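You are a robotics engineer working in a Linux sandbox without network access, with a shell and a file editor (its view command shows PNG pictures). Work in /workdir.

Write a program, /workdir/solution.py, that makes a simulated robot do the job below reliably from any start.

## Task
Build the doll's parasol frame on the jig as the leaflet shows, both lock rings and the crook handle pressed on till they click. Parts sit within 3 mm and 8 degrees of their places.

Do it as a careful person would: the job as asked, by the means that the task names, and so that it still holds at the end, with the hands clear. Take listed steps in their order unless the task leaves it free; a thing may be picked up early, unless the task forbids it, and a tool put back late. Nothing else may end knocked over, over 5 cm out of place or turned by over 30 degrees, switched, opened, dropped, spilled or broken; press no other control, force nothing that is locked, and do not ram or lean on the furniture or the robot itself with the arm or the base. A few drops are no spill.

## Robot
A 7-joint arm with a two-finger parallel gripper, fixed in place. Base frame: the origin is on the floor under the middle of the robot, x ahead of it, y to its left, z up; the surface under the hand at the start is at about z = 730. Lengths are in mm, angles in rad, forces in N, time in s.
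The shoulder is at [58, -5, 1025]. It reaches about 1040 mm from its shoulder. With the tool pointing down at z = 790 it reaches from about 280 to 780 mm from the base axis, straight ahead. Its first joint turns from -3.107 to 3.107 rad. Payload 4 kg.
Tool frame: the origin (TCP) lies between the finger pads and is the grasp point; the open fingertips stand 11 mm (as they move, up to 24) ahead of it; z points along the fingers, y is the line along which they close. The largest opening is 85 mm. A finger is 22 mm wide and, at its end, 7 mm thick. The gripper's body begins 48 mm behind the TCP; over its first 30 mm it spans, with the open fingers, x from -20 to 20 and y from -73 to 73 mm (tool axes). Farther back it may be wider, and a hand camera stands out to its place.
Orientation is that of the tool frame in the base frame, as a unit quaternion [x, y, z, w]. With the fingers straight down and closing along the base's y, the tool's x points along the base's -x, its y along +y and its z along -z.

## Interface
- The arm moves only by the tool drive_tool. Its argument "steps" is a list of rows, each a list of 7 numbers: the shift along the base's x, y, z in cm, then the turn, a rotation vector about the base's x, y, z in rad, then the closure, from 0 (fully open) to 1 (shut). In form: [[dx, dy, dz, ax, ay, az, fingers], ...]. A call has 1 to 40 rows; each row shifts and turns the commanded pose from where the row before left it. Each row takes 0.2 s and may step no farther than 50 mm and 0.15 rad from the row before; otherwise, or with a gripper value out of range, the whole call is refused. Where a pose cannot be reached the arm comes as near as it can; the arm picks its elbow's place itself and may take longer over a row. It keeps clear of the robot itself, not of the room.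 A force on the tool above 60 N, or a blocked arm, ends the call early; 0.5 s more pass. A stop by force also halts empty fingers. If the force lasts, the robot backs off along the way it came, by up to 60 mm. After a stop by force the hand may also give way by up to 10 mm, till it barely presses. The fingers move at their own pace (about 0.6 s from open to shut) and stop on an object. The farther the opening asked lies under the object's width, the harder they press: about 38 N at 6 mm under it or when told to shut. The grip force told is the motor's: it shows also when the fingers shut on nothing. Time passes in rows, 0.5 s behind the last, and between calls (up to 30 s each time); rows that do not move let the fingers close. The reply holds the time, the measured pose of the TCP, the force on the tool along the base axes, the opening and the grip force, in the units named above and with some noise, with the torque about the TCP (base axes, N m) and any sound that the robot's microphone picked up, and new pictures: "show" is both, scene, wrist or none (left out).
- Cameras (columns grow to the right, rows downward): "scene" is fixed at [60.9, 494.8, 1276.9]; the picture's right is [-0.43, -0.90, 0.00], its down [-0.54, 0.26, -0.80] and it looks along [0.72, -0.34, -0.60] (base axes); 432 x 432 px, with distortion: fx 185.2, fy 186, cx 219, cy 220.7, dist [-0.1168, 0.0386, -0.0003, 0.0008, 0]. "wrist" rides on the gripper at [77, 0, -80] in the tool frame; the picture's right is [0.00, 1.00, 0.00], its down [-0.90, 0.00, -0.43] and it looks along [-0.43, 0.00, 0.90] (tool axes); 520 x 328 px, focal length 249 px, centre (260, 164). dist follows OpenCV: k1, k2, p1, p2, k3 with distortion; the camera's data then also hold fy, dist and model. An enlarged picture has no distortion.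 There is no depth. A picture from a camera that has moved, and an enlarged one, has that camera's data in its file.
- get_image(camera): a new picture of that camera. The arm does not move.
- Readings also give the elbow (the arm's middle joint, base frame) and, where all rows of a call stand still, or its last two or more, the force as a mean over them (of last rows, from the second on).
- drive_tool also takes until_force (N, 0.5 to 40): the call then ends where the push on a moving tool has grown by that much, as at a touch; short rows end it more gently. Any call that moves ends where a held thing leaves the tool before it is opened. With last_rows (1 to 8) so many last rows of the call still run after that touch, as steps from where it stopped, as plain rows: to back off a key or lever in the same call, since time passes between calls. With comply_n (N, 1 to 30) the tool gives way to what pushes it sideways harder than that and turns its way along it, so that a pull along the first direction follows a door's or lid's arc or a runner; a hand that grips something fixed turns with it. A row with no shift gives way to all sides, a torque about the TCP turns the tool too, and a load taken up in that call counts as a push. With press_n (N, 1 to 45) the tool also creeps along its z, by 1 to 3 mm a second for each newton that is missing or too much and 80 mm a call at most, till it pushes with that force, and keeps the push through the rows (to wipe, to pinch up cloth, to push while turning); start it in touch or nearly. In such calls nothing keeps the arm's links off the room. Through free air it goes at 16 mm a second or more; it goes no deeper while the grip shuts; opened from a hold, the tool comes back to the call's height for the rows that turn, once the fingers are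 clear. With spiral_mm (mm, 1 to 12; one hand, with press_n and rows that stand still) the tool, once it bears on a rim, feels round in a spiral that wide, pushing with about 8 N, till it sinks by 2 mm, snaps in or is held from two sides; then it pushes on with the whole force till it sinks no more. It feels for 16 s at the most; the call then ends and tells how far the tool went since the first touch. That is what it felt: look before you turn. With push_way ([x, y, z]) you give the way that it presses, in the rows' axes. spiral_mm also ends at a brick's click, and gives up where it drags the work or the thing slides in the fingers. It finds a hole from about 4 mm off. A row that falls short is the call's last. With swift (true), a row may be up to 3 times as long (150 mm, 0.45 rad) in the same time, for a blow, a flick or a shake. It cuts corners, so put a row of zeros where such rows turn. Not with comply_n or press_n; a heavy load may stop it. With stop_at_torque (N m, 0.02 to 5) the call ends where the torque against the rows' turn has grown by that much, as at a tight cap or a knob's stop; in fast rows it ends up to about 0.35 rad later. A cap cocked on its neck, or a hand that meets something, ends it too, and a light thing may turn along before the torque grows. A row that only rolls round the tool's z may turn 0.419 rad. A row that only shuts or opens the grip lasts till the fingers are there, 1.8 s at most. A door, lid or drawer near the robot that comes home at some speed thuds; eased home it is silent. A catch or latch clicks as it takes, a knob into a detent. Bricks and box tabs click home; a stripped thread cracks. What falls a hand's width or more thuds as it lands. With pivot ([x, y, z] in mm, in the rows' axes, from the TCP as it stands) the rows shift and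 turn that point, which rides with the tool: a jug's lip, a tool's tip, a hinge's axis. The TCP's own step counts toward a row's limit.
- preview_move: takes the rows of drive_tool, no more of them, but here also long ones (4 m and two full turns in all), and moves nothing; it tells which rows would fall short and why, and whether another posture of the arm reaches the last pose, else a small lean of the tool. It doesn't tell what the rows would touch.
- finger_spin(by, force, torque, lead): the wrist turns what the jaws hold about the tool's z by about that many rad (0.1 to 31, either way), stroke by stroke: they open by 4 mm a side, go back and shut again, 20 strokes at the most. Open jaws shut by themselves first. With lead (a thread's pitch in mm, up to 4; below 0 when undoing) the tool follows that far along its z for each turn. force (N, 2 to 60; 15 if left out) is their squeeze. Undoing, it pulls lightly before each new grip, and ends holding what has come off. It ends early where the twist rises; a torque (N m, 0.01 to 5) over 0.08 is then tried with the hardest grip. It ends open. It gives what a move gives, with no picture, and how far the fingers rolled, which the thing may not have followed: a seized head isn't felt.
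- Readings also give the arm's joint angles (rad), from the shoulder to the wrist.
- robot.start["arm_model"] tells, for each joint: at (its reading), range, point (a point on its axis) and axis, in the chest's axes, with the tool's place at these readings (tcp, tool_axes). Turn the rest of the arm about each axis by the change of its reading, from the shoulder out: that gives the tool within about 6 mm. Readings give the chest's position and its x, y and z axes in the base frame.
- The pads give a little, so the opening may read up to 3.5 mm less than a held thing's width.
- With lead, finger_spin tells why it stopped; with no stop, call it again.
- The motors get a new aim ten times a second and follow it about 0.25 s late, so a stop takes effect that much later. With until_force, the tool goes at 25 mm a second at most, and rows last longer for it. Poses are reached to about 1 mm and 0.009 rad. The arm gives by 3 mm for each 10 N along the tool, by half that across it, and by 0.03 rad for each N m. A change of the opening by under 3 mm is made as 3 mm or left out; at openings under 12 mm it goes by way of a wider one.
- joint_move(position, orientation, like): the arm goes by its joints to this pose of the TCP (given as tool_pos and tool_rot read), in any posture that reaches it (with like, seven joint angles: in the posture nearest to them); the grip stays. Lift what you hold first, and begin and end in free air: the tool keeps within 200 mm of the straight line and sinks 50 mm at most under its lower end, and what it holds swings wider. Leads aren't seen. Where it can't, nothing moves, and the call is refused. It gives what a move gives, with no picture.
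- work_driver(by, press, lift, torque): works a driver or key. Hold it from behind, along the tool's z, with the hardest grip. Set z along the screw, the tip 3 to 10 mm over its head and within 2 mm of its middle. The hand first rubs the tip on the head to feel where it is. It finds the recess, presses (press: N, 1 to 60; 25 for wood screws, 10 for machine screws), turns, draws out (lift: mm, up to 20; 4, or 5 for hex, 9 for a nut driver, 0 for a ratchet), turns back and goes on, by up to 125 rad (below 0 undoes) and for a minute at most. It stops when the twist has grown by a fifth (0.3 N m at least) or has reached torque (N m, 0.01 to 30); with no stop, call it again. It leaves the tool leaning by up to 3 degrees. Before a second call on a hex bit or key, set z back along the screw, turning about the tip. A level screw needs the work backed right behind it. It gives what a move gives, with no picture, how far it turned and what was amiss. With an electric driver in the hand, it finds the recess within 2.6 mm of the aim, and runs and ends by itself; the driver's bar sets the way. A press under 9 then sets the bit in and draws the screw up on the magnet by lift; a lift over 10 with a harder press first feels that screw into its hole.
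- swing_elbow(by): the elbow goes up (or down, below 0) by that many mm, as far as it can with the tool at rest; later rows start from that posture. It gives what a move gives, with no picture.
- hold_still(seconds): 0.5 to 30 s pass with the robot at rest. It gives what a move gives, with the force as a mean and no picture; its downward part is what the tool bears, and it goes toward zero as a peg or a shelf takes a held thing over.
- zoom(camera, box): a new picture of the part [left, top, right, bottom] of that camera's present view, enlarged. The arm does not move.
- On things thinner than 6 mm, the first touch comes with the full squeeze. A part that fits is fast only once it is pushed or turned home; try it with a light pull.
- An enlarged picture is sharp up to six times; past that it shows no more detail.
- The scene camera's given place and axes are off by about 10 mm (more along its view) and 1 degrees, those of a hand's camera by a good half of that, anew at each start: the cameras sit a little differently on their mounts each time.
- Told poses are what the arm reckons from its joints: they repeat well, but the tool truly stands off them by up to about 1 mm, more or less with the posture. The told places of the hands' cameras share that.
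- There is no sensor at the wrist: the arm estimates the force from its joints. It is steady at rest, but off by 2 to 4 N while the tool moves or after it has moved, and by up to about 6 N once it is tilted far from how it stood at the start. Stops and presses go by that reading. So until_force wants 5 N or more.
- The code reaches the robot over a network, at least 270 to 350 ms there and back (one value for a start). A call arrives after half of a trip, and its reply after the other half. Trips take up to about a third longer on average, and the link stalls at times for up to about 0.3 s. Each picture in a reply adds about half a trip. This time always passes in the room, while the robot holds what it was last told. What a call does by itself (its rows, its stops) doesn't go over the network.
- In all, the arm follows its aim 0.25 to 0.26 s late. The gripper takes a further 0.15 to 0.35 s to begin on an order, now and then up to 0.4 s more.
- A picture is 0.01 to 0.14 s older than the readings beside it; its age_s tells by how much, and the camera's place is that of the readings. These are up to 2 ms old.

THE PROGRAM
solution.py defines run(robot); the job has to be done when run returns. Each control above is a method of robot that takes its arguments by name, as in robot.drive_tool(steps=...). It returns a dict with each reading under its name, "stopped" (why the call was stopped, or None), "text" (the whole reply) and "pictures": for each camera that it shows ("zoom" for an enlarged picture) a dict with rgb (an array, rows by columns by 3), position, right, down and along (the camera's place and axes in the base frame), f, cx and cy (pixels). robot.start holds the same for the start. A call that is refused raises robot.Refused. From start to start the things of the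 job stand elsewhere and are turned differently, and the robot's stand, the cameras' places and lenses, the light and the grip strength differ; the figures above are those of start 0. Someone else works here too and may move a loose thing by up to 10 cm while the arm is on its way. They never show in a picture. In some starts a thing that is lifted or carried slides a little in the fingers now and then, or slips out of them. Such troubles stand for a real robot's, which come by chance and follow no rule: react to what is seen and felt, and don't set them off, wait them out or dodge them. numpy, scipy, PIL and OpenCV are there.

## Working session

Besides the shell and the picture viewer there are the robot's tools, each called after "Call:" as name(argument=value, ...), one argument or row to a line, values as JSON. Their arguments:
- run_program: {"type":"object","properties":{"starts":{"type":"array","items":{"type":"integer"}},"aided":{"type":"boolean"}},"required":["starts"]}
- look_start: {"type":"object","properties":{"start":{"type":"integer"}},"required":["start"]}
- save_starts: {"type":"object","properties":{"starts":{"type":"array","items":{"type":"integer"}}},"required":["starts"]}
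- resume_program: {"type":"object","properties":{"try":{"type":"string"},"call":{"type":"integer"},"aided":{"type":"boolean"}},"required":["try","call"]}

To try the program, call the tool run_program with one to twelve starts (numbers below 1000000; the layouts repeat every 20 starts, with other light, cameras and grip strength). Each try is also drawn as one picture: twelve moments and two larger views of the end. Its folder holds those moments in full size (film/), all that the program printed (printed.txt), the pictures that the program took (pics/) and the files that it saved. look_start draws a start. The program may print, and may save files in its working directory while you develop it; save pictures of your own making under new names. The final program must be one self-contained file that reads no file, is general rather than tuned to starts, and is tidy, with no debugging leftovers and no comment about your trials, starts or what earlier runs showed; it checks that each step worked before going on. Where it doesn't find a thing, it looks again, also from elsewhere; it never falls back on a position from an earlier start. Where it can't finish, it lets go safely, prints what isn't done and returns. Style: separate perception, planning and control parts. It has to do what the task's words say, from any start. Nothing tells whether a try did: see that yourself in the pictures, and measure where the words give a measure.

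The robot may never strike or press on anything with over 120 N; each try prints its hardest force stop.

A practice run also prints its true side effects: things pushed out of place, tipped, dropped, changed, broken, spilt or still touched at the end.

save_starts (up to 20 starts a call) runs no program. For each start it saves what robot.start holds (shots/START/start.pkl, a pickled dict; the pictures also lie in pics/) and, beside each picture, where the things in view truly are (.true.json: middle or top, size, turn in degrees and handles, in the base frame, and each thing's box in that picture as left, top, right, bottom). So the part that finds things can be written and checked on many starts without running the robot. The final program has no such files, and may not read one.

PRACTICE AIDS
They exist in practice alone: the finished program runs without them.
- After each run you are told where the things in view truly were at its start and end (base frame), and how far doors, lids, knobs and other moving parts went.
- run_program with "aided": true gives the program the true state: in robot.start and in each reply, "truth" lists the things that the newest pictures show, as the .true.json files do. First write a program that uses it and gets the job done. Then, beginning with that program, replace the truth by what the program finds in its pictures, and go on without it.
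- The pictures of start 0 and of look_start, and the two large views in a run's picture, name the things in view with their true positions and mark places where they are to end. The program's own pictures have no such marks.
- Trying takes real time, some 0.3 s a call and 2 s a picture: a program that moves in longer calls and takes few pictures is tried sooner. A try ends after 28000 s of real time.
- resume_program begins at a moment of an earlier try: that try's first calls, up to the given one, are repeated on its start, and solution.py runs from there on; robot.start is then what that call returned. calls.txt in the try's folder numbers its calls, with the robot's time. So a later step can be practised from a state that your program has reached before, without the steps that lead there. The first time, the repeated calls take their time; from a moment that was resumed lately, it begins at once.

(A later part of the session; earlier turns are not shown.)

```bash
cd /workdir && cat src/40_motion.py src/45_handling.py
```

```text
# ======================================================================================
# Planning: the arm's postures and its routes
# ======================================================================================

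SHOULDER = np.array([60.0, 0.0, 1024.6])
UPPER_ARM, FOREARM, HAND_LENGTH = 420.7, 314.4, 309.5
JOINT_LOW = np.array([-3.05, -2.2, -3.05, 0.035, -3.05, -2.04, -3.05])
JOINT_HIGH = np.array([3.05, 2.2, 3.05, 2.53, 3.05, 2.04, 3.05])
LINKS = ((0, 0, 0), (0, -11.8, UPPER_ARM), (0, 0, 0), (0, 12.8, FOREARM), (0, 0, 0), (0, 0, HAND_LENGTH), (0, 0, 0))
ROW_SHIFT, ROW_TURN = 44.0, 0.135
UNUSABLE = 1e3


def joint_turns(index, angles):
    """The rotations of one joint for a batch of angles, and its axis."""
    c, s, zero, one = np.cos(angles), np.sin(angles), np.zeros_like(angles), np.ones_like(angles)
    if index % 2:
        return np.stack([c, zero, s, zero, one, zero, -s, zero, c], 1).reshape(-1, 3, 3), np.array([0, 1.0, 0])
    sign = 1.0 if index == 0 else -1.0
    return np.stack([c, -sign * s, zero, sign * s, c, zero, zero, zero, one], 1).reshape(-1, 3, 3), sign * UP


def forward(joints):
    """For a batch of postures: the tool's poses, the Jacobians (m, rad) and the elbows."""
    axes, place = np.tile(np.eye(3), (len(joints), 1, 1)), np.tile(SHOULDER, (len(joints), 1))
    hinges, places = [], []
    for index, link in enumerate(LINKS):
        turns, axis = joint_turns(index, joints[:, index])
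        hinges.append(axes @ axis)
        places.append(place)
        axes = axes @ turns
        place = place + axes @ np.array(link, float)
    hinges, places = np.stack(hinges, 1), np.stack(places, 1)
    poses = np.tile(np.eye(4), (len(joints), 1, 1))
    poses[:, :3, :3], poses[:, :3, 3] = axes * [-1, -1, 1], place
    jacobians = np.concatenate([np.cross(hinges, place[:, None] - places) / 1000, hinges], 2).transpose(0, 2, 1)
    return poses, jacobians, places[:, 3]


def wrist_of(pose):
    return pose[:3, 3] - HAND_LENGTH * pose[:3, 2]


def postures(pose):
    """Postures, elbow up, that put the tool near this pose."""
    reach = wrist_of(pose) - SHOULDER
    distance = norm(reach)
    if not 250 < distance < UPPER_ARM + FOREARM - 3:
        return np.zeros((0, 7))
    out = reach / distance
    along = (distance ** 2 + UPPER_ARM ** 2 - FOREARM ** 2) / (2 * distance)
    up = unit(UP - out * out[2])
    swivels = np.linspace(-0.9, 0.9, 13)[:, None]
    elbows = along * out + np.sqrt(UPPER_ARM ** 2 - along ** 2) * (np.cos(swivels) * up + np.sin(swivels) * np.cross(out, up))
    forwards = np.where(elbows[:, :2] @ out[:2] > -40, 1, -1)
    q1 = np.arctan2(elbows[:, 1] * forwards, elbows[:, 0] * forwards)
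    q2 = np.arccos(elbows[:, 2] / UPPER_ARM) * forwards
    axes = joint_turns(0, q1)[0] @ joint_turns(1, q2)[0]
    forearm = np.einsum("nij,ni->nj", axes, unit(reach - elbows))
    q3, q4 = np.arctan2(-forearm[:, 1], forearm[:, 0]), np.arccos(forearm[:, 2])
    axes = axes @ joint_turns(2, q3)[0] @ joint_turns(3, q4)[0]
    rest = axes.transpose(0, 2, 1) @ (pose[:3, :3] * [-1, -1, 1])
    q5, q6 = -np.arctan2(rest[:, 1, 2], rest[:, 0, 2]), np.arccos(np.clip(rest[:, 2, 2], -1, 1))
    q7 = -np.arctan2(rest[:, 2, 1], -rest[:, 2, 0])
    plain = np.c_[q1, q2, q3, q4, q5, q6, q7]
    return np.vstack([plain, np.c_[plain[:, :4], wrap(q5 + np.pi), -q6, wrap(q7 + np.pi)]])


def strain(joints, jacobians, elbows):
    """How near each posture is to a joint's end, to a singularity or to the bench."""
    room = np.minimum(joints - JOINT_LOW, JOINT_HIGH - joints)
    ease = np.sqrt(np.maximum(np.linalg.eigvalsh(jacobians @ jacobians.transpose(0, 2, 1))[:, 0], 1e-9))
    cost = 2 * np.sum(np.maximum(1 - room / 0.35, 0) ** 2, 1) + (0.06 / ease) ** 2
    cost += np.maximum(1 - (elbows[:, 2] - SHOULDER[2]) / 200, 0) ** 2
    return cost + UNUSABLE * ((room.min(1) < 0.06) | (ease < 0.018) | (elbows[:, 2] < SHOULDER[2] + 30))


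def track(joints, path):
    """Follows a path of poses from a batch of postures as the arm would: last postures, worst strains."""
    joints, worst = joints.copy(), np.zeros(len(joints))
    for pose in path:
        for _ in range(6):
            poses, jacobians, elbows = forward(joints)
            turns = Rotation.from_matrix(pose[:3, :3] @ poses[:, :3, :3].transpose(0, 2, 1)).as_rotvec()
            errors = np.c_[(pose[:3, 3] - poses[:, :3, 3]) / 1000, turns]
            if np.all((norm(errors) < 0.004) | (worst >= UNUSABLE)):
                break
            damped = jacobians @ jacobians.transpose(0, 2, 1) + 1e-4 * np.eye(6)
            steps = np.einsum("nij,ni->nj", jacobians, np.linalg.solve(damped, errors[..., None])[..., 0])
            joints += steps * np.minimum(1, 0.3 / np.maximum(np.abs(steps).max(1, keepdims=True), 1e-9))
        worst = np.maximum(worst, strain(joints, jacobians, elbows) + UNUSABLE * (norm(errors) > 0.006))
        if worst.min() >= UNUSABLE:
            break
    return joints, worst


def side_and_slant(pose):
    """Splits a tool's orientation into its camera's bearing and a slant away from straight down."""
    upright = swing(pose[:3, 2], -UP) @ pose
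    return yaw_of(upright), rotation_vector(inverse(upright) @ pose)


def blend(start, end, parts, long_way=False):
    """Poses between two tool poses; the tool turns about the vertical the short or the long way round."""
    (side0, slant0), (side1, slant1) = side_and_slant(start), side_and_slant(end)
    sweep = wrap(side1 - side0)
    sweep -= long_way * 2 * np.pi * np.sign(sweep)
    return [shift(*(start[:3, 3] + part * (end[:3, 3] - start[:3, 3]))) @ tool_axes(side0 + part * sweep)
            @ turn(slant0 + part * (slant1 - slant0)) for part in parts]


def stretch(start, end, row_shift=ROW_SHIFT, long_way=False, eased=True):
    """The poses of the rows from one pose to another, starting and ending gently."""
    probe = blend(start, end, (0, 0.02, 0.5, 0.52, 0.98, 1), long_way)
    angle = 50 * max(gap(a, b)[1] for a, b in zip(probe[::2], probe[1::2]))
    full = max(norm(end[:3, 3] - start[:3, 3]) / row_shift, angle / ROW_TURN, 0.01)
    count = int(np.ceil(full + 1.5 * eased))
    speeds = np.minimum(1, (np.minimum(np.arange(count), np.arange(count)[::-1]) + 1) / 2.5) if eased else np.ones(count)
    while speeds.max() * full > speeds.sum():
        speeds = np.insert(speeds, len(speeds) // 2, speeds.max())
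    return blend(start, end, np.cumsum(speeds) / speeds.sum(), long_way)


def through(poses, row_shift=ROW_SHIFT):
    return [poses[0]] + [pose for start, end in zip(poses, poses[1:]) for pose in stretch(start, end, row_shift, eased=False)]


def surface_points(shape, spacing=4.0):
    """Points along a shape's edges and round sides."""
    edges = np.concatenate([shape.outline(eye) for eye in np.diag([1e4, 1e4, 1e4])[:1 + bool(len(shape.barrels))]])
    points = [np.linspace(a, b, int(norm(b - a) / spacing) + 2) for a, b in edges]
    points = np.vstack([*points, shape.corners])
    return points[np.unique(np.round(points / (0.6 * spacing)), axis=0, return_index=True)[1]]


@functools.cache
def skin(shape):
    return surface_points(shape)


class Obstacles:
    """The table and the things on it, as the hand and its load must keep clear of them."""

    def __init__(self, bodies):
        self.bodies = list(bodies)
        self.points = np.vstack([np.zeros((0, 3))] + [apply(body.pose, skin(body.shape)) for body in self.bodies])
        self.boxes = [apply(body.pose, body.shape.corners) for body in self.bodies]
        self.boxes = [(corners.min(0), corners.max(0)) for corners in self.boxes]

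    def room(self, shape, pose, limit=20.0):
        """How far a shape at this pose stays from everything, up to the limit."""
        corners = apply(pose, shape.corners)
        low, high = corners.min(0) - limit, corners.max(0) + limit
        room = min(limit, corners[:, 2].min() - TABLE_Z)
        near = self.points[np.all((self.points > low) & (self.points < high), 1)]
        if len(near):
            room = min(room, shape.clearance(apply(inverse(pose), near), limit).min())
        for body, (start, end) in zip(self.bodies, self.boxes):
            inside = corners[np.all((corners > start - limit) & (corners < end + limit), 1)]
            if len(inside):
                room = min(room, body.shape.clearance(apply(inverse(body.pose), inside), limit).min())
        return room

    def room_on(self, path, carried, limit=20.0, give_up=-np.inf):
        """The least room along a path of tool poses for the bodies that ride with the tool."""
        least = limit
        for pose, body in itertools.product(path, carried):
            least = min(least, self.room(body.shape, pose @ body.pose, least))
            if least < give_up:
                break
        return least


def hand_bodies(opening):
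    """The pads and the rest of the hand."""
    return [Body(shape(round(opening)), np.eye(4), in_hand=True) for shape in (pads_shape, bulk_shape)]


def work_strain(work):
    """The least strain with which any posture gets through these tool poses."""
    starts = postures(work[0])
    return track(starts, through(work, 60))[1].min() if len(starts) else UNUSABLE


def lifted(pose, height):
    """The pose raised to this height, and drawn in or out where the arm needs that."""
    if height <= pose[2, 3]:
        return pose
    pose = raised(pose, height - pose[2, 3])
    reach = wrist_of(pose) - SHOULDER
    flat = np.clip(norm(reach[:2]), 230, np.sqrt(max(700 ** 2 - reach[2] ** 2, 230 ** 2)))
    return shift(*(unit(reach[:2]) * flat - reach[:2])) @ pose


@dataclass
class Route:
    """Rows to drive, then (if the posture has to change) a move by the joints, then more rows."""
    first: list
    swap: tuple = None
    last: list = field(default_factory=list)


def plan_route(start, joints, work, obstacles, carried):
    """A free route to the first of the poses `work` that ends in a posture fit for them all."""
    goal, job, now = work[0], through(work, 60), np.array([joints], float)
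    ends = obstacles.room_on([start, goal], carried)
    needed, least = min(12.0, 0.7 * ends), work_strain(work)
    lowest = max(start[2, 3], goal[2, 3])
    heights = [h for h in TABLE_Z + np.array([90, 130, 180, 240, 290, 340]) if h > lowest + 15]

    def free(corners, long_way=False):
        legs = [stretch(a, b, 14, long_way and k == len(corners) // 2 - 1, False)
                for k, (a, b) in enumerate(zip(corners, corners[1:]))]
        return all(obstacles.room_on(leg, carried, needed + 1, needed) >= needed for leg in legs)

    def rows(corners, long_way=False):
        return [pose for k, (a, b) in enumerate(zip(corners, corners[1:])) if max(gap(a, b)) > 1e-4
                for pose in stretch(a, b, ROW_SHIFT, long_way and k == len(corners) // 2 - 1)]

    fallback = None
    for height in [0, lowest, *heights]:
        corners = [start, lifted(start, height), lifted(goal, height), goal]
        for long_way in (False, True):
            path = rows(corners, long_way)
            arrived, on_way = track(now, path)
            if on_way[0] < 12 and free(corners, long_way):
                at_work = track(arrived, job)[1][0]
                if at_work < least + 1.0:
                    return Route(path)
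                if at_work < 6 and fallback is None:
                    fallback = Route(path)
    for height in [lowest, *heights]:
        above, over = lifted(start, height), lifted(goal, height)
        risen, rising = track(now, rows([start, above]))
        options = postures(over)
        if rising[0] >= max(UNUSABLE, track(now, [start])[1][0] + 1) or not len(options):
            continue
        options = track(options, [over])[0]
        costs = track(options, [over, *rows([over, goal]), *job])[1] + 0.15 * np.abs(options - risen).max(1)
        if costs.min() >= UNUSABLE or not (free([start, above]) and free([over, goal])):
            continue
        for best in np.argsort(costs)[:3]:
            sweep = forward(np.linspace(risen[0], options[best], 40))[0]
            if costs[best] < UNUSABLE and obstacles.room_on(sweep, carried, 41, 40) >= 40:
                return Route(rows([start, above]), (over, options[best]), rows([over, goal]))
    return fallback


# ======================================================================================
# Planning: grips, the ways to and from the parts' places, and viewpoints
# ======================================================================================

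HOVER = 38.0
STEEPEST = 62 * DEG
PAD_ROOM, BULK_ROOM = 0.6, 3.0


@dataclass
class Way:
    """How the hand takes or leaves a part that has this pose: its path down, and the posture that it needs."""
    grip: Grip
    pose: np.ndarray
    path: list
    joints: np.ndarray
    cost: float


def easiest_posture(tool, joints):
    """What it costs to hold the tool at this pose, coming from these joints, and the posture for it."""
    options = postures(tool) if tool[2, 2] < -np.cos(STEEPEST) else []
    if not len(options):
        return UNUSABLE, joints
    costs = strain(options, *forward(options)[1:]) + 0.2 * np.abs(options - joints).max(1)
    return costs.min(), options[costs.argmin()]


def crowding(obstacles, path, opening):
    """What it costs to pass this near to the things around."""
    pads, bulk = hand_bodies(opening)
    poses = through(path, 6)[::-1]
    if obstacles.room_on(poses, [pads], 2, PAD_ROOM) < PAD_ROOM:
        return UNUSABLE
    room = obstacles.room_on(poses, [bulk], 14, BULK_ROOM)
    return UNUSABLE if room < BULK_ROOM else ((14 - room) / 8) ** 2


def cheapest(ways, extra_cost):
    """The best usable way; extra_cost is slow, and is asked only about ways that may still win."""
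    best = None
    for way in sorted(ways, key=lambda way: way.cost):
        if way.cost >= (UNUSABLE if best is None else best.cost - 0.3):
            break
        way.cost += extra_cost(way)
        if way.cost < (UNUSABLE if best is None else best.cost):
            best = way
    return best


def approach(tool, height=HOVER):
    """The path down to a grip, along the pads' faces."""
    across = tool[:3, 1]
    return [shift(*(height * unit(UP - across * across[2]))) @ tool, tool]


def ways_at(poses, grip, joints, height):
    for pose in poses:
        tool = pose @ grip.pose
        cost, posture = easiest_posture(tool, joints) if abs(tool[2, 1]) < 0.6 else (UNUSABLE, joints)
        yield Way(grip, pose, approach(tool, height), posture, cost + 6 * tool[2, 1] ** 2)


def way_to_take(part, grip, others, joints):
    """The best way to take a part with this grip; `others` are the obstacles without the part."""
    itself = Obstacles([part])

    def extra_cost(way):
        if crowding(itself, way.path, grip.opening) >= UNUSABLE or work_strain(way.path) >= UNUSABLE:
            return UNUSABLE
        return max(crowding(others, way.path, grip.opening), crowding(others, way.path[1:], grip.width))

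    return cheapest(ways_at([part.pose @ twin for twin in part.kind.twins], grip, joints, HOVER), extra_cost)


def way_to_leave(poses, height, grip, others, joints):
    """The best way to lower a part, held with this grip, from that height into one of the poses."""
    def extra_cost(way):
        opened = crowding(others, approach(way.path[1]), grip.opening)
        if opened >= UNUSABLE or work_strain(way.path) >= UNUSABLE:
            return UNUSABLE
        return max(opened, crowding(others, way.path, grip.width))

    return cheapest(ways_at(poses, grip, joints, height), extra_cost)


def plan_transfer(part, poses, height, others, joints):
    """The way to take a part so that it can be lowered into one of the poses, or None."""
    best, least = None, UNUSABLE
    for grip in sorted(part.kind.grips, key=lambda grip: grip.cost):
        if grip.cost > least - 1.5:
            break
        take = way_to_take(part, grip, others, joints)
        leave = take and way_to_leave(poses, height, grip, others, take.joints)
        if leave and grip.cost + take.cost + leave.cost < least:
            best, least = take, grip.cost + take.cost + leave.cost
    return best


def free_spots(chart, things, near, count=3):
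    """Places on the bare table, well within reach and away from its edges and from all things."""
    bare = chart.table.copy()
    for body in things:
        bare &= ~chart.footprint(apply(body.pose, body.shape.corners))
    room = cv2.distanceTransform(bare, cv2.DIST_L2, 5) * chart.cell
    cost = np.abs(norm(chart.places - SHOULDER[:2]) - 500) + 0.15 * norm(chart.places - near[:2]) + 4 * np.maximum(90 - room, 0)
    cost[room < 45] = np.inf
    spots = []
    while len(spots) < count and np.isfinite(cost.min()):
        spots.append(np.r_[chart.places.reshape(-1, 2)[cost.argmin()], TABLE_Z])
        cost[norm(chart.places - spots[-1][:2]) < 80] = np.inf
    return spots


def viewpoint(point, distance, side, elevation):
    """The tool's pose that shows the point from that side, a little above the fingers."""
    eye = point + distance * (heading(side) * np.cos(elevation) + UP * np.sin(elevation))
    axes = tool_axes(side, 76 * DEG - elevation)
    return shift(*(eye - apply(axes, NOMINAL_MOUNT[:3, 3]))) @ axes


def plan_view(point, distance, elevation, obstacles, joints, carried, side=None, avoid=()):
    """A free viewpoint that the arm gets to easily: near the given side, and away from the sides to avoid."""
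    ways = []
    for azimuth, slant in itertools.product(np.arange(0, 360, 15) * DEG, (0, 15, -15)):
        tool = viewpoint(point, distance, azimuth, elevation + slant * DEG)
        cost, posture = easiest_posture(tool, joints)
        cost += abs(slant) / 15 + sum(6 * max(0, 1 - abs(wrap(azimuth - other)) / 1.5) for other in avoid)
        ways.append(Way(None, tool, [tool], posture, cost + (0 if side is None else 4 * wrap(azimuth - side) ** 2)))

    def extra_cost(way):
        eye = apply(way.pose, NOMINAL_MOUNT[:3, 3])
        sight = point + np.linspace(0.2, 1, 25)[:, None] * (eye - point)
        blocked = any(body.shape.clearance(apply(inverse(body.pose), sight), 15).min() < 12 for body in obstacles.bodies)
        return 1.5 * blocked + UNUSABLE * (obstacles.room_on(way.path, carried, 21, 20) < 20)

    best = cheapest(ways, extra_cost)
    return best and best.pose
```

```bash
cd /workdir && cat src/50_arm.py src/55_scout.py
```

```text
# ======================================================================================
# Control: the arm, its gripper and its camera
# ======================================================================================

class Setback(Exception):
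    """A step did not go as planned; it may be tried again."""


class Impasse(Exception):
    """The job can't go on."""


class Arm:
    def __init__(self, robot):
        self.robot = robot
        self.mount = Body(None, NOMINAL_MOUNT.copy())
        self.asked_opening = MAX_OPENING
        self.sounds = []
        self._note(robot.start)
        self.aim = self.pose

    def _note(self, reply):
        self.reply = reply
        self.pose = shift(*reply["tool_pos"])
        self.pose[:3, :3] = Rotation.from_quat(reply["tool_rot"]).as_matrix()
        self.joints = np.array(reply["joint angles"], float)
        self.opening = float(reply["width"])
        self.sounds += [line for line in reply.get("text", "").splitlines() if line.startswith("heard")]

    def drive(self, path, **options):
        """Drives a row to each pose of the path. Returns why it stopped short, if it did."""
        closure = float(1 - self.asked_opening / MAX_OPENING)
        for first in range(0, len(path), 40):
            rows, last = [], self.aim
            for pose in path[first:first + 40]:
                turning = rotation_vector(pose[:3, :3] @ last[:3, :3].T)
                rows.append([*map(float, (pose[:3, 3] - last[:3, 3]) / 10), *map(float, turning), closure])
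                last = pose
            self._note(self.robot.drive_tool(steps=rows, **options))
            off, askew = gap(self.pose, last)
            if self.reply["stopped"] or off > 12 or askew > 0.06:
                self.aim = self.pose
                return self.reply["stopped"] or "fell short"
            self.aim = last
        return None

    def move(self, goal, row_shift=ROW_SHIFT):
        """Goes straight to a pose through free air."""
        stopped = self.drive(stretch(self.aim, goal, row_shift))
        if stopped:
            raise Setback(f"the arm stopped on its way: {stopped}")

    def follow(self, route):
        stopped = self.drive(route.first)
        if route.swap and not stopped:
            pose, like = route.swap
            quaternion = Rotation.from_matrix(pose[:3, :3]).as_quat()
            try:
                self._note(self.robot.joint_move(position=pose[:3, 3].tolist(), orientation=quaternion.tolist(),
                                                 like=like.tolist()))
            except self.robot.Refused as refusal:
                raise Setback(f"the arm can't change its posture: {refusal}") from None
            stopped = self.reply["stopped"]
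            self.aim = self.pose if stopped else pose
            stopped = stopped or self.drive(route.last)
        if stopped:
            raise Setback(f"the arm stopped on its way: {stopped}")

    def ask_opening(self, opening):
        """Has the fingers go to this opening during the next rows."""
        self.asked_opening = min(opening, MAX_OPENING)

    def set_opening(self, opening):
        self.ask_opening(opening)
        self.drive([self.aim])

    def picture(self, points=None, margin=6.0):
        """A picture from the hand's camera, enlarged to show these points with a margin (mm) round them."""
        box = None if points is None else self._box(np.atleast_2d(points), margin)
        reply = self.robot.get_image(camera="wrist") if box is None else self.robot.zoom(camera="wrist", box=box)
        view = View(reply["pictures"]["wrist" if box is None else "zoom"], self.mount, self.opening)
        drift = twist_between(self.aim, view.tool)
        if norm(drift[:3]) < 3:
            self.aim = nudged(self.aim, 0.5 * drift)
        return view

    def _box(self, points, margin):
        whole = self.robot.start["pictures"]["wrist"]
        size = np.array(whole["rgb"].shape[1::-1], float)
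        local = apply(inverse(self.aim @ self.mount.pose), points)
        depth = np.maximum(local[:, 2:], 30)
        pixels = [whole["cx"], whole["cy"]] + whole["f"] * local[:, :2] / depth
        low = np.clip((pixels - margin * whole["f"] / depth).min(0), 0, size)
        high = np.clip((pixels + margin * whole["f"] / depth).max(0), 0, size)
        share = max(((high - low) / size).max() / 1.1, 1 / 6.6)
        if share > 0.85:
            return None
        corner = np.clip((low + high - share * size) / 2, 0, (1 - share) * size)
        return [int(value) for value in (*corner, *(corner + share * size))]


# ======================================================================================
# Control: looking round
# ======================================================================================

KIT = {NOTCH: 1, RUNNER: 1, CUP: 1, RING: 2, SLEEVE: 1, COLLAR: 1, CROOK: 1, RIB: 6, STRETCHER: 6}


class Scout:
    """Moves the hand's camera about, and keeps what is known of the things."""

    def __init__(self, arm):
        self.arm = arm
        self.fixtures, self.parts = {}, []
        self.chart = None

    @property
    def held(self):
        return next((part for part in self.parts if part.in_hand), None)

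    @property
    def jig(self):
        return self.fixtures[JIG]

    def things(self, without=None):
        return [body for body in [*self.fixtures.values(), *self.parts] if body is not without and not body.in_hand]

    def carried(self):
        opening = self.arm.opening if self.held else max(self.arm.opening, self.arm.asked_opening)
        return hand_bodies(opening) + [self.held] * (self.held is not None)

    def travel(self, work):
        """Goes round all known things to the first of these tool poses, in a posture fit for them all."""
        route = plan_route(self.arm.aim, self.arm.joints, work, Obstacles(self.things()), self.carried())
        if route is None:
            raise Setback("there is no free route")
        self.arm.follow(route)

    def look(self, points, distance, elevation, side=None, avoid=(), margin=6.0):
        """Goes to see the points from a free viewpoint."""
        points = np.atleast_2d(points)
        middle = (points.min(0) + points.max(0)) / 2
        pose = plan_view(middle, distance, elevation, Obstacles(self.things()), self.arm.joints, self.carried(), side, avoid)
        if pose is None:
            raise Setback("there is no free viewpoint")
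        self.travel([pose])
        return self.arm.picture(points, margin)

    def look_round(self, points, distance, elevations, margin=6.0):
        """Views of the points from different sides."""
        views, middle = [], np.atleast_2d(points).mean(0)
        for elevation in elevations:
            taken = [bearing(view.eye - middle) for view in views]
            views.append(self.look(points, distance, elevation * DEG, avoid=taken, margin=margin))
        return views

    def overview(self, attempt):
        """Charts the table from a fan of high viewpoints; each attempt has other ones."""
        if not self.held:
            self.arm.ask_opening(MAX_OPENING)
        wider, radius = 15 * (attempt % 4), (500, 440, 540)[attempt % 3]
        sides = np.arange(-35 - wider, 116 + wider, 30) * DEG
        if self.chart is not None and JIG in self.fixtures:
            table = self.chart.places[self.chart.table > 0]
            sides = [side for side in sides if norm(table - 600 * heading(side)[:2]).min() < 60]
        if bearing(self.arm.aim[:3, 3]) > np.mean(sides):
            sides = sides[::-1]
        views = []
        for side in sides:
            self.travel([shift(*(radius * heading(side) + (TABLE_Z + 420) * UP)) @ tool_axes(side, -37 * DEG)])
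            views.append(self.arm.picture())
        self.chart = Chart(views, np.array([300.0, 200.0]), 850, 5)

    def survey(self):
        """Finds the fixtures and all parts."""
        for attempt in range(4):
            self.overview(attempt)
            found = {fixture: self.chart.find_fixture(fixture) for fixture in FIXTURES}
            found = {fixture: Body(fixture.shape, pose) for fixture, (score, pose) in found.items() if score > 0.45}
            if len(found) == len(FIXTURES) or (attempt and {JIG, BOARD, RACK} <= set(found)):
                break
        else:
            raise Impasse("the jig, the board or the rack is nowhere to be seen")
        self.fixtures = found
        self.calibrate()
        for fixture in (BOARD, RACK):
            self.measure(fixture, fixture.holds)
            self.parts += [Part(kind.shape, found[fixture].pose @ place, kind=kind) for kind, place in fixture.holds]
        if LEAFLET in found:
            found[LEAFLET].slack = (12, 20, 0, 0, 0, 0.04)
            fit(self.chart.views, [found[LEAFLET]], reach=10)
        self.jig.pose = self.jig.pose @ turn_z(SIXTH * round(wrap(yaw_of(found[BOARD].pose) - yaw_of(self.jig.pose)) / SIXTH))
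        self.find_missing(fresh=True)

    def calibrate(self):
        """Finds the jig's exact pose, and how the camera truly sits on the hand."""
        self.jig.slack, mount_slack = (6, 6, 0, 0, 0, 0.04), [5, 5, 5, 0.01, 0.01, 0.01]
        fit(self.chart.views, [self.jig], reach=7, mount_slack=mount_slack, wobble=0.4)
        centre = apply(self.jig.pose, [0, 0, 110])
        views = [self.look(centre, distance, elevation * DEG, bearing(centre) + turned, margin=200)
                 for turned, distance, elevation in ((-2, 200, 52), (-0.9, 290, 62), (0.4, 190, 72), (1.9, 200, 48))]
        fit(views, [self.jig], reach=10, mount_slack=mount_slack, wobble=0.4)
        if self.jig.score < SEEN:
            raise Setback("the jig doesn't look as it should")
        self.chart = Chart(self.chart.views + views, np.array([300.0, 200.0]), 850, 5)

    def measure(self, fixture, load):
        """Finds the exact pose of the board or the rack, and which way round it stands with its load of parts."""
        body = self.fixtures[fixture]
        slab = Body(Shape().prism(fixture.patch, 0, fixture.level), body.pose, (6, 6, 0, 0, 0, 0.04))
        fit(self.chart.views, [slab], self.things(body), 6)
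        loaded = Body(Shape().add(fixture.shape, np.eye(4)), slab.pose, (2, 2, 0, 0, 0, 0.01))
        for kind, place in load:
            loaded.shape.add(kind.shape, place)
        view = self.look(apply(slab.pose, fixture.patch), 330, 80 * DEG, margin=50)
        best_fit([view], loaded, [slab.pose, slab.pose @ turn_z(np.pi)], self.things(body), 4)
        body.pose = loaded.pose
        self.chart.views.append(view)

    def missing(self):
        return [kind for kind, count in KIT.items() for _ in range(count - sum(part.kind is kind for part in self.parts))]

    def find_missing(self, near=None, fresh=False):
        """Finds the parts whose places aren't known, the likelier near a given place."""
        for attempt in range(4):
            if not self.missing():
                return
            if attempt or not fresh:
                self.overview(attempt)
            for kind in self.missing():
                spots = self.chart.spots(kind, self.parts + [self.fixtures[f] for f in self.fixtures if f is LEAFLET])
                if near is not None:
                    spots.sort(key=lambda spot: -spot[0] / (1 + (norm(spot[1][:2] - near[:2]) / 250) ** 2))
                any(self.identify(kind, place) for _, place in spots[:2 + attempt])

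    def identify(self, kind, place):
        """Looks closely at a place; if a part of this kind lies there, it is added to the known ones."""
        try:
            views = self.look_round(place, 150 + 1.5 * kind.radius, (72, 68), 1.3 * kind.radius + 22)
        except Setback:
            return False
        under = [body for body in self.things() if body.shape.clearance(apply(inverse(body.pose), [place]), 60)[0] < 30]
        part = locate(kind, views, place, (0, 14, 27) if under else (0,), self.things())
        if part.score < FOUND or any(norm(part.middle - other.middle) < 6 for other in self.parts):
            return False
        self.parts.append(part)
        return True
```

```bash
cd /workdir && cat src/60_job.py dev/hooks.py dev/lg.sh dev/devlib.py dev/vs.py dev/dims.py
```

```text
# ======================================================================================
# Control: taking and placing parts
# ======================================================================================

LYING_SLACK = (2, 2, 0.5, 0.01, 0.01, 0.08)
HELD_SLACK = (0.5, 0.3, 0.5, 0.006, 0.015, 0.01)
SLID_SLACK = (4, 0.5, 4, 0.01, 0.15, 0.02)
SEATED_SLACK = (1, 1, 1.5, 0.02, 0.02, 0.06)
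LOCAL_SLACK = (0.5, 0.5, 0.3, 0, 0, 0)


@dataclass(eq=False)
class Step:
    """A part's place on the jig: how high above it the part is lined up, at which heights its way down
    gets tight, and the force with which it must be pressed home."""
    kind: Kind
    place: np.ndarray
    height: float
    tight: tuple = ()
    press: float = 0.0


class Builder(Scout):
    """Takes the parts and puts them in their places."""

    def __init__(self, arm):
        super().__init__(arm)
        self.grip = None
        self.done = {}
        self.last_seen = None

    def lose(self, part, reason):
        """Forgets where the part is."""
        self.last_seen = apply(self.arm.pose @ part.pose if part.in_hand else part.pose, part.kind.middle)
        self.parts.remove(part)
        return Setback(f"the {part.kind.name} {reason}")

    def lower(self, tool, tight=(), force=8.0, past=2.0):
        """Goes straight down past a tool pose until it feels a touch. Returns how high above the pose it ended."""
        heights = [self.arm.aim[2, 3] - tool[2, 3]]
        self.arm.move(raised(tool, heights[0]), 10)
        while heights[-1] > -past:
            slow = any(-2 < heights[-1] - level < 6 for level in (*tight, 0))
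            heights.append(max(heights[-1] - (1.3 if slow else 5), -past))
        self.arm.drive([raised(tool, height) for height in heights[1:]], until_force=force)
        self.check_hold()
        return self.arm.pose[2, 3] - tool[2, 3]

    def check_hold(self):
        if self.held and self.arm.opening < max(self.grip.width - 4, 0.55 * self.grip.width):
            raise self.lose(self.held, "slipped out of the fingers")

    def take(self, part, way):
        arm, grip = self.arm, way.grip
        arm.ask_opening(grip.opening)
        self.travel(way.path)
        part.pose, part.slack = way.pose, slack_for(part.kind, LYING_SLACK)
        view = arm.picture(apply(part.pose, part.shape.corners))
        fit([view], [part], self.things(), 3 * view.scale_at(part.middle))
        if part.score < SEEN:
            raise self.lose(part, "isn't where it was")
        hover, tool = approach(part.pose @ grip.pose)
        arm.move(hover, 10)
        if arm.drive(stretch(hover, tool, 5, eased=False) + [tool], until_force=8):
            raise self.lose(part, "or something near it was in the fingers' way")
        arm.set_opening(0)
        if abs(arm.opening - grip.width + 1) > min(3, 0.45 * grip.width):
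            arm.set_opening(grip.opening)
            raise self.lose(part, "was missed by the fingers")
        part.pose, part.in_hand, self.grip = inverse(grip.pose), True, grip
        arm.move(raised(arm.aim, HOVER), 10)

    def sight(self, marks=()):
        """Measures how the part sits in the hand. Returns how far the jig now seems to stand off its known pose."""
        part, kind = self.held, self.held.kind
        view = self.arm.picture(np.vstack([apply(self.arm.aim @ part.pose, part.shape.corners), *marks]), 4)
        scale, spin = view.scale_at(view.tool[:3, 3]), [0, 0, 0, 0, 0, 0.1 * (kind.turns > 1)]
        slid = Body(part.shape, part.pose, slack_for(kind, SLID_SLACK) + spin, True)
        starts = [shift(x, 0, z) @ part.pose for x, z in ((0, 0), (4, 0), (-4, 0), (0, 5), (0, -4))]
        best_fit([view], slid, starts, self.things(), 2.5 * scale)
        jig = Body(JIG.shape, self.jig.pose, LOCAL_SLACK)
        part.slack = slack_for(kind, HELD_SLACK) + spin
        fit([view], [part], self.things(), 0.8 * scale)
        if slid.score > part.score + 0.05:
            part.pose = slid.pose
        fit([view], [part, jig], self.things(self.jig), 1.2 * scale)
        return jig.pose @ inverse(self.jig.pose)

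    def way_down(self, poses, height):
        """How to lower the held part, as it now sits in the hand, into one of the poses."""
        grip = Grip(inverse(self.held.pose), self.grip.width, 0)
        return way_to_leave(poses, height, grip, Obstacles(self.things()), self.arm.joints)

    def release(self, tool, pose):
        """Opens the fingers at this tool pose, where the part has the given pose, and draws them off."""
        part = self.held
        self.arm.move(tool, 5)
        self.arm.set_opening(self.grip.opening)
        part.pose, part.in_hand = pose, False
        self.arm.move(approach(tool)[0], 15)

    def put(self, step):
        """Puts the held part in its place."""
        arm, part, goal = self.arm, self.held, self.goal_of(step)
        marks = circle(140, 40, 6) if step.kind in (RIB, STRETCHER) else circle(6, STICK_TOP - 12, 4)
        for _ in range(4):
            way = self.way_down([goal @ twin for twin in part.kind.twins], step.height)
            if way is None:
                break
            self.travel(way.path)
            offset = self.sight([apply(self.jig.pose, marks)])
            tool = offset @ way.pose @ inverse(part.pose)
            off, askew = gap(tool, way.path[1])
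            if off > 3 or askew > 3 * DEG:
                continue
            arm.sounds.clear()
            above = self.lower(tool, step.tight, step.press or 8.0, 2 + step.press / 3)
            if above < 2:
                self.release(tool, way.pose)
                return self.check_place(part, step, offset)
            arm.move(raised(tool, step.height), 10)
        self.set_down()
        raise Setback(f"the {part.kind.name} wouldn't go into its place")

    def check_place(self, part, step, offset):
        view = self.arm.picture(apply(part.pose, part.shape.corners))
        seen = Body(part.shape, offset @ part.pose, slack_for(part.kind, SEATED_SLACK))
        fit([view], [seen], self.things(part), 2 * view.scale_at(part.middle))
        if seen.score < SEEN:
            raise self.lose(part, "didn't stay in its place")
        if part.kind.turns > 1:
            part.pose = part.pose @ turn_z(wrap(yaw_of(seen.pose) - yaw_of(part.pose)))
        part.placed, self.done[step] = True, part

    def resting_places(self, part):
        """Sets of poses in which a part may be set down for a new grip, the more useful ones first."""
        kind = part.kind
        if kind in (RIB, STRETCHER):
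            lanes = [self.fixtures[RACK].pose @ place for held, place in RACK.holds if held is kind]
            free = [lane for lane in lanes if all(gap(lane, other.pose)[0] > 20 for other in self.things(part))]
            return [[lane] for lane in sorted(free, key=lambda lane: norm(lane[:2, 3] - SHOULDER[:2]))[:3]]
        spots = free_spots(self.chart, self.things(part), apply(self.jig.pose, [0, 0, 0]))
        yaws = np.arange(0, 360, 15 if kind.turns == 1 else 30) * DEG
        return [[level_pose(spot, yaw) @ kind.lying(up) @ twin for yaw in yaws for twin in kind.twins]
                for up in (UP, heading(0), heading(SIXTH / 2)) for spot in spots]

    def set_down(self, places=None):
        """Sets the held part down where it can be taken anew."""
        for poses in places or self.resting_places(self.held):
            way = self.way_down(poses, 25)
            if way:
                self.travel(way.path)
                self.sight()
                tool = way.pose @ inverse(self.held.pose)
                above = self.lower(tool)
                return self.release(raised(tool, above + 0.5) if above > 1.5 else tool, way.pose)
        raise Impasse(f"the {self.held.kind.name} can't be set down")

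    def goal_of(self, step):
        """The step's place in the base frame; a rod's pin follows its hub's slot."""
        goal = self.jig.pose @ step.place
        if step.kind not in (RIB, STRETCHER):
            return goal
        hub = next(part for part in self.parts if part.kind is (NOTCH if step.kind is RIB else RUNNER))
        aside = PIN_RADIUS * wrap(yaw_of(hub.pose) - yaw_of(goal), SIXTH)
        return goal @ shift(y=aside) @ turn_z(-aside / (118 if step.kind is RIB else 84))

    def fetch(self, step):
        """Takes a part for the step with a grip that lets it be put in its place, by way of other grips if need be."""
        goals = [self.goal_of(step) @ twin for twin in step.kind.twins]
        for _ in range(4):
            loose = sorted((part for part in self.parts if part.kind is step.kind and not part.placed),
                           key=lambda part: norm(part.middle[:2] - SHOULDER[:2]))
            if not loose:
                raise Setback(f"no {step.kind.name} is to be seen")
            part = loose[0]
            others = Obstacles(self.things(part))
            way = plan_transfer(part, goals, step.height, others, self.arm.joints)
            if way:
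                return self.take(part, way)
            for poses in self.resting_places(part):
                way = plan_transfer(part, poses, 25, others, self.arm.joints)
                if way:
                    self.take(part, way)
                    self.set_down([poses])
                    break
            else:
                raise self.lose(part, "lies where it can't be gripped")
        raise Setback(f"no good grip on the {step.kind.name} was found")

    def recover(self):
        """Gets clear after a setback, and finds what has gone missing."""
        try:
            self.check_hold()
        except Setback:
            pass
        self.arm.move(raised(self.arm.aim, 30), 10)
        if not self.held:
            self.find_missing(self.last_seen)

    def build(self, step):
        for attempt in range(6):
            try:
                if attempt:
                    self.recover()
                if not self.held:
                    self.fetch(step)
                return self.put(step)
            except Setback as setback:
                reason = setback
                print(f"Setback: {reason}")
        raise Impasse(reason)


# ======================================================================================
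# The job
# ======================================================================================

def on_stick(kind, z, tight=(), press=0.0, gap_above=7.0):
    return Step(kind, shift(z=z), STICK_TOP + gap_above - z, tuple(level - z for level in tight), press)


def spokes(kind, z, slope):
    return [Step(kind, turn_z(k * SIXTH) @ shift(PIN_RADIUS, 0, z) @ turn_y(slope), 22.0, (7,)) for k in range(6)]


LEAFLET_STEPS = [
    on_stick(NOTCH, 34, (200, 170)),
    *spokes(RIB, 44.5, 0.3 * DEG),
    on_stick(RING, 48.5, (58,), 30),
    on_stick(SLEEVE, 58, (200, 170)),
    on_stick(RUNNER, 80, (200, 170)),
    *spokes(STRETCHER, 90.5, 28 * DEG),
    on_stick(RING, 94.5, (124,), 30),
    on_stick(CUP, 160, (190,)),
    on_stick(COLLAR, 173, (200,), gap_above=14),
    on_stick(CROOK, 184, (200,), 30, 20),
]


def run(robot):
    builder = Builder(Arm(robot))
    try:
        builder.survey()
        for step in LEAFLET_STEPS:
            builder.build(step)
        builder.arm.move(raised(builder.arm.aim, 60))
    except (Impasse, Setback) as reason:
        print(f"Stopped: {reason}")
    left = [step.kind.name for step in LEAFLET_STEPS if step not in builder.done]
    print("Not done: " + ", ".join(left) if left else "The frame is built.")


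# ---------------- dev hooks ----------------
import pickle, time, re
np.set_printoptions(precision=2, suppress=True, linewidth=200)
_log = open('log.txt', 'a', buffering=1)
def dlog(*a): _log.write(' '.join(map(str, a)) + '\n')
class Spy:
    def __init__(s, robot): s._r = robot; s.n = 0; s.t = 0
    def __getattr__(s, name):
        f = getattr(s._r, name)
        if name in ('start', 'Refused'): return f
        def g(**kw):
            r = f(**kw); s.n += 1
            if 'tool_pos' in r:
                known = ('time', 'tool_pos', 'tool_rot', 'force', 'moment', 'width', 'gripper_force', 'joint angles', 'elbow', 'chest')
                extra = [l for l in r['text'].split('\n') if l and not l.startswith(known) and not l.startswith('truth')]
                st = kw.get('steps'); s.t = r['time']
                dlog('  #%d %.1fs %s%s %s pos %s F %s w %.1f %s %s' % (s.n, r['time'], name, len(st) if st else '', {k: v for k, v in kw.items() if k not in ('steps', 'position', 'orientation', 'like')} or '', np.array(r['tool_pos']), np.array(r['force']), r['width'], r['stopped'] or '', ' | '.join(extra)[:300]))
            return r
        return g
_fit = fit; _nfit = [0]
def _name(b):
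    if getattr(b, 'kind', None): return b.kind.name.replace(' ', '')
    return {id(f.shape): f.name.replace(' ', '') for f in [*FIXTURES, *KIT]}.get(id(b.shape), 'body')
def _draw(v, bodies, others):
    im = (255 * (v.rgb[..., ::-1] / 255.) ** 0.75).astype(np.uint8).copy()
    for b in bodies:
        pts, px, n = v.edge_samples(b, [*bodies, *others], 4)
        if not len(pts): continue
        w, s = v.steps(px, n, 3); ok = (s * np.exp(-0.5 * w ** 2)).max(1) > 0.3
        for p, o in zip(np.round(px).astype(int), ok): im[p[1], p[0]] = (0, 255, 0) if o else (255, 0, 255)
    return im
def fit(views, bodies, others=(), *a, **kw):
    import sys
    caller = sys._getframe(1).f_code.co_name
    before = [b.pose for b in bodies]; out = _fit(views, bodies, others, *a, **kw)
    if caller in QUIET: return out
    _nfit[0] += 1
    for b, p in zip(bodies, before):
        dlog('fit%d %s %s%s score %.2f d %s spread %s' % (_nfit[0], caller, _name(b), '(held)' * b.in_hand, b.score, twist_between(p, b.pose) * [1, 1, 1, 57.3, 57.3, 57.3], b.spread * [1, 1, 1, 57.3, 57.3, 57.3]))
    if kw.get('mount_slack') is not None: dlog('  mount', twist_between(NOMINAL_MOUNT, views[0].mount.pose) * [1, 1, 1, 57.3, 57.3, 57.3], 'wobble', out[:, :3].ravel())
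    for k, v in enumerate(views):
        if len(views) > 1 or True: cv2.imwrite('f%03d%s_%s_%s.jpg' % (_nfit[0], 'abcdefghijklmnop'[k] if len(views) > 1 else '', caller, _name(bodies[0])), _draw(v, bodies, others), [1, 92])
    return out
QUIET = ('best_fit',)
_best_fit = best_fit
def best_fit(views, body, poses, others, reach):
    import sys
    caller = sys._getframe(1).f_code.co_name
    T = _best_fit(views, body, poses, others, reach); _nfit[0] += 1
    dlog('fit%d %s best %s%s score %.2f ev %.1f d %s mid %s tilt %.0f | %s' % (_nfit[0], caller, _name(body), '(held)' * body.in_hand, body.score, body.evidence, twist_between(poses[0], body.pose) * [1, 1, 1, 57.3, 57.3, 57.3], body.pose[:3, 3], tilt_of(body.pose) / DEG, ' '.join('%.2f/%.1f/%.0f' % (t.score, t.evidence, tilt_of(t.pose) / DEG) for t in T)))
    for k, v in enumerate(views): cv2.imwrite('f%03d%s_%s_%s.jpg' % (_nfit[0], 'abcdefghijklmnop'[k] if len(views) > 1 else '', caller, _name(body)), _draw(v, [body], [o for o in others if o is not body]), [1, 92])
    return T
_picture = Arm.picture; _npic = [0]
def _pic(self, *a, **kw):
    aim = self.aim; v = _picture(self, *a, **kw); _npic[0] += 1
    dlog('  pic%d #%d zoom %.1f view-aim %s view-pose %s q %s' % (_npic[0], self.robot.n, v.focal / 249.1, v.tool[:3, 3] - aim[:3, 3], v.tool[:3, 3] - self.pose[:3, 3], self.joints))
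    B = BUILDER[0]
    state = [(_name(b), b.pose, b.in_hand, getattr(b, 'placed', False)) for b in [*B.fixtures.values(), *B.parts]]
    cam = v.tool @ NOMINAL_MOUNT
    pickle.dump(dict(png=cv2.imencode('.png', v.rgb)[1], f=v.focal, cx=v.centre[0], cy=v.centre[1], position=cam[:3, 3], right=cam[:3, 0], down=cam[:3, 1], along=cam[:3, 2], width=self.opening, mount=self.mount.pose, state=state, call=self.robot.n), open('v%03d.pkl' % _npic[0], 'wb'))
    return v
Arm.picture = _pic
BUILDER = [None]
_init = Builder.__init__
def _binit(self, arm):
    BUILDER[0] = self; arm.robot = Spy(arm.robot); _init(self, arm)
Builder.__init__ = _binit
def _wrap(cls, name, describe):
    f = getattr(cls, name)
    def g(self, *a, **kw):
        t = time.process_time(); dlog('>> %s %s' % (name, describe(self, *a, **kw)))
        try: r = f(self, *a, **kw)
        except (Setback, Impasse) as e:
            dlog('!! %s: %s' % (name, e)); raise
        if name == 'lower': dlog('<< lower ended %.1f %s' % (r, self.arm.sounds))
        if name == 'build': dlog('<< build cpu %.1f' % (time.process_time() - t))
        return r
    setattr(cls, name, g)
def _grip(g): return 'w %.0f lean %.0f cost %.1f' % (g.width, np.arccos(-g.pose[2, 2]) / DEG * np.sign(-g.pose[0, 2]), g.cost)
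_wrap(Builder, 'build', lambda s, step: '========== %d %s' % (LEAFLET_STEPS.index(step), step.kind.name))
_wrap(Builder, 'take', lambda s, p, w: '%s at %s tilt %.0f %s waycost %.1f' % (p.kind.name, p.middle, tilt_of(p.pose) / DEG, _grip(w.grip), w.cost))
for _n in ('put', 'lower', 'set_down', 'recover', 'overview', 'calibrate'): _wrap(Builder, _n, lambda s, *a, **k: '')
_wrap(Builder, 'identify', lambda s, k, p: '%s %s' % (k.name, p))
_print = print
def print(*a): dlog('PRINT', *a); _print(*a)
#!/bin/bash
# lg.sh run [from] [to] : brief log
grep -v "^  #\|^  pic\|^>> put\|^>> lower\|^<< build\|^  mount" runs/$1/log.txt | awk '/sight .*held.* score/ && !/best/ {n++; if(n%2==1) next} {print}' | sed 's/ spread.*//; s/ mid \[.*//; s/  */ /g' | cut -c1-150 | sed -n "${2:-1},${3:-999}p"
import sys,glob,pickle,json,os
sys.path.insert(0,'/workdir/dev')
from sheet import sheet
_src=''
for _f in sorted(glob.glob('/workdir/src/*.py')):
    exec(compile(open(_f).read(),_f,'exec'),globals())
np.set_printoptions(precision=2,suppress=True,linewidth=170)
def load_view(f,mount,opening=None):
    if f.endswith('.pkl'):
        d=pickle.load(open(f,'rb'))
    else:
        d=json.load(open(f[:-4]+'.json')); d['rgb']=cv2.imread(f)[...,::-1]
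    v=View(d,mount,opening if opening is not None else d.get('width',85)); v.raw=d; v.name=os.path.basename(f)[:-4]
    return v
def overlay(v,bodies,others=(),scale=1,spacing=4,gamma=0.75,crop=None):
    im=(255*(v.rgb[...,::-1]/255.)**gamma).astype(np.uint8)
    im=cv2.resize(im,None,fx=scale,fy=scale,interpolation=cv2.INTER_CUBIC); allpx=[]
    for b in bodies:
        pts,px,n=v.edge_samples(b,[*bodies,*others],spacing)
        if not len(pts): continue
        allpx.append(px)
        w,s=v.steps(px,n,3); ok=(s*np.exp(-0.5*w**2)).max(1)>0.3
        for p,o in zip(px,ok):
            q=np.round((p+0.5)*scale-0.5).astype(int)
            im[max(q[1],0):q[1]+1+(scale>1),max(q[0],0):q[0]+1+(scale>1)]=(0,255,0) if o else (255,0,255)
    if crop and allpx:
        c=(np.vstack(allpx).min(0)+np.vstack(allpx).max(0))/2*scale; h=np.array(crop)//2
        c=np.clip(c,h,np.maximum(np.array(im.shape[1::-1])-h,h)).astype(int); im=im[c[1]-h[1]:c[1]+h[1],c[0]-h[0]:c[0]+h[0]]
    return im
SH={f.name:f.shape for f in FIXTURES}
KI={k.name.replace(' ',''):k for k in (NOTCH,RUNNER,RING,SLEEVE,CUP,COLLAR,CROOK,RIB,STRETCHER)}
def load_pic(run,n,mount=None):
    """view and the world as believed when it was taken"""
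    d=pickle.load(open(glob.glob('/workdir/runs/%s*/v%03d.pkl'%(run,n))[0],'rb')); d['rgb']=cv2.imdecode(d['png'],1)
    v=View(d,mount or Body(None,d['mount']),d['width']); v.raw=d
    W=[Body(SH[a],p) if a in SH else Part(KI[a].shape,p,in_hand=h,kind=KI[a],placed=pl) for a,p,h,pl in d['state']]
    return v,W
def D6(a,b): return twist_between(a,b)*[1,1,1,57.3,57.3,57.3]
import sys; sys.path.insert(0,'/workdir/dev')
import pickle,cv2,glob,numpy as np
from sheet import sheet
# vs.py ncol scale files...
n=int(sys.argv[1]); sc=float(sys.argv[2]); fs=sys.argv[3:]
ims=[]
for f in fs:
    im=cv2.imdecode(pickle.load(open(f,'rb'))['png'],1)[...,::-1] if f.endswith('.pkl') else cv2.imread(f)
    if sc!=1: im=cv2.resize(im,None,fx=sc,fy=sc,interpolation=cv2.INTER_AREA if sc<1 else cv2.INTER_CUBIC)
    ims.append(im)
sheet(ims,n,'/workdir/dev/s.png',['/'.join(f.split('/')[-2:]).split('.')[0].replace('_start','.') for f in fs])
from devlib import *
def fitdims(views,make,dims,body,free,widths=(8,5,3,2,1.5,1,1),mount_slack=None,wobble=0.3,others=(),dslack=3.):
    """joint fit of dims, pose, mount, per-view offsets"""
    mount=views[0].mount; d0=dict(dims); origin=body.pose.copy(); m0=mount.pose.copy(); told=[v.tool for v in views]
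    slack=np.r_[body.slack,mount_slack if mount_slack is not None else np.zeros(6),np.tile([wobble]*3+[wobble/600]*3,len(views)),[dslack]*len(free)]
    fr=slack>0; total=np.zeros(len(slack)); nd=len(free)
    for width in widths:
        body.shape=make(**dims); pert=[make(**{**dims,k:dims[k]+1e-3}) for k in free]
        Rs=[];W=[];S=[];H=[]
        for vi,v in enumerate(views):
            pts,px,n=v.edge_samples(body,others,3+width/2)
            if not len(pts): continue
            eye=apply(inverse(v.pose_of(body)),v.eye); E=body.shape.outline(eye)
            A=E[:,0];D=E[:,1]-A; t=np.clip(np.einsum('nek,ek->ne',pts[:,None]-A,D)/np.maximum((D*D).sum(1),1e-9),0,1)
            idx=norm(A+t[...,None]*D-pts[:,None]).argmin(1); t=t[np.arange(len(pts)),idx]
            r=np.zeros((len(pts),len(slack))); rb,rc=pixel_rates(v,body,pts,n); r[:,:6]=rb; r[:,6:12]=rc; r[:,12+6*vi:18+6*vi]=rc
            for k,s in enumerate(pert):
                E2=s.outline(eye)
                if E2.shape!=E.shape: continue
                dp=((E2[idx,0]-E[idx,0])*(1-t[:,None])+(E2[idx,1]-E[idx,1])*t[:,None])/1e-3
                dp[norm(dp)>10]=0
                r[:,len(slack)-nd+k]=(rb[:,:3]*dp).sum(1)
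            w,s=v.steps(px,n,int(2.5*width)+1); Rs.append(r[:,fr]*slack[fr]);W.append(w);S.append(s);H.append(np.full(len(w),min(1,150/len(w))))
        Rs,W,S,H=map(np.concatenate,(Rs,W,S,H)); step=np.zeros(fr.sum()); sf=total[fr]/slack[fr]
        for _ in range(10):
            L=S*np.exp(-0.5*((W-(Rs@step)[:,None])/width)**2); su=L.sum(1); aim=(L*W).sum(1)/np.maximum(su,1e-9)
            wt=H*su/(su+.25)/(0.6*width)**2; N=Rs.T@(Rs*wt[:,None])+np.eye(len(step)); step=np.linalg.solve(N,Rs.T@(wt*aim)-sf)
        total[fr]+=step*slack[fr]; body.pose=nudged(origin,total[:6]); mount.pose=nudged(m0,total[6:12])
        for vi,v in enumerate(views): v.tool=nudged(told[vi]@mount.pose,total[12+6*vi:18+6*vi])@inverse(mount.pose)
        for k,name in enumerate(free): dims[name]=d0[name]+total[len(slack)-nd+k]
    sp=np.zeros(len(slack)); sp[fr]=np.sqrt(np.diag(np.linalg.inv(N)))*slack[fr]
    body.shape=make(**dims)
    print('score %.2f'%L.max(1).mean(),'pos',body.pose[:3,3],'rot',rotation_vector(body.pose)/DEG,' '.join('%s=%.2f(%.2f)'%(k,dims[k],s) for k,s in zip(free,sp[len(sp)-nd:])))
    return total[12:12+6*len(views)].reshape(-1,6)
```

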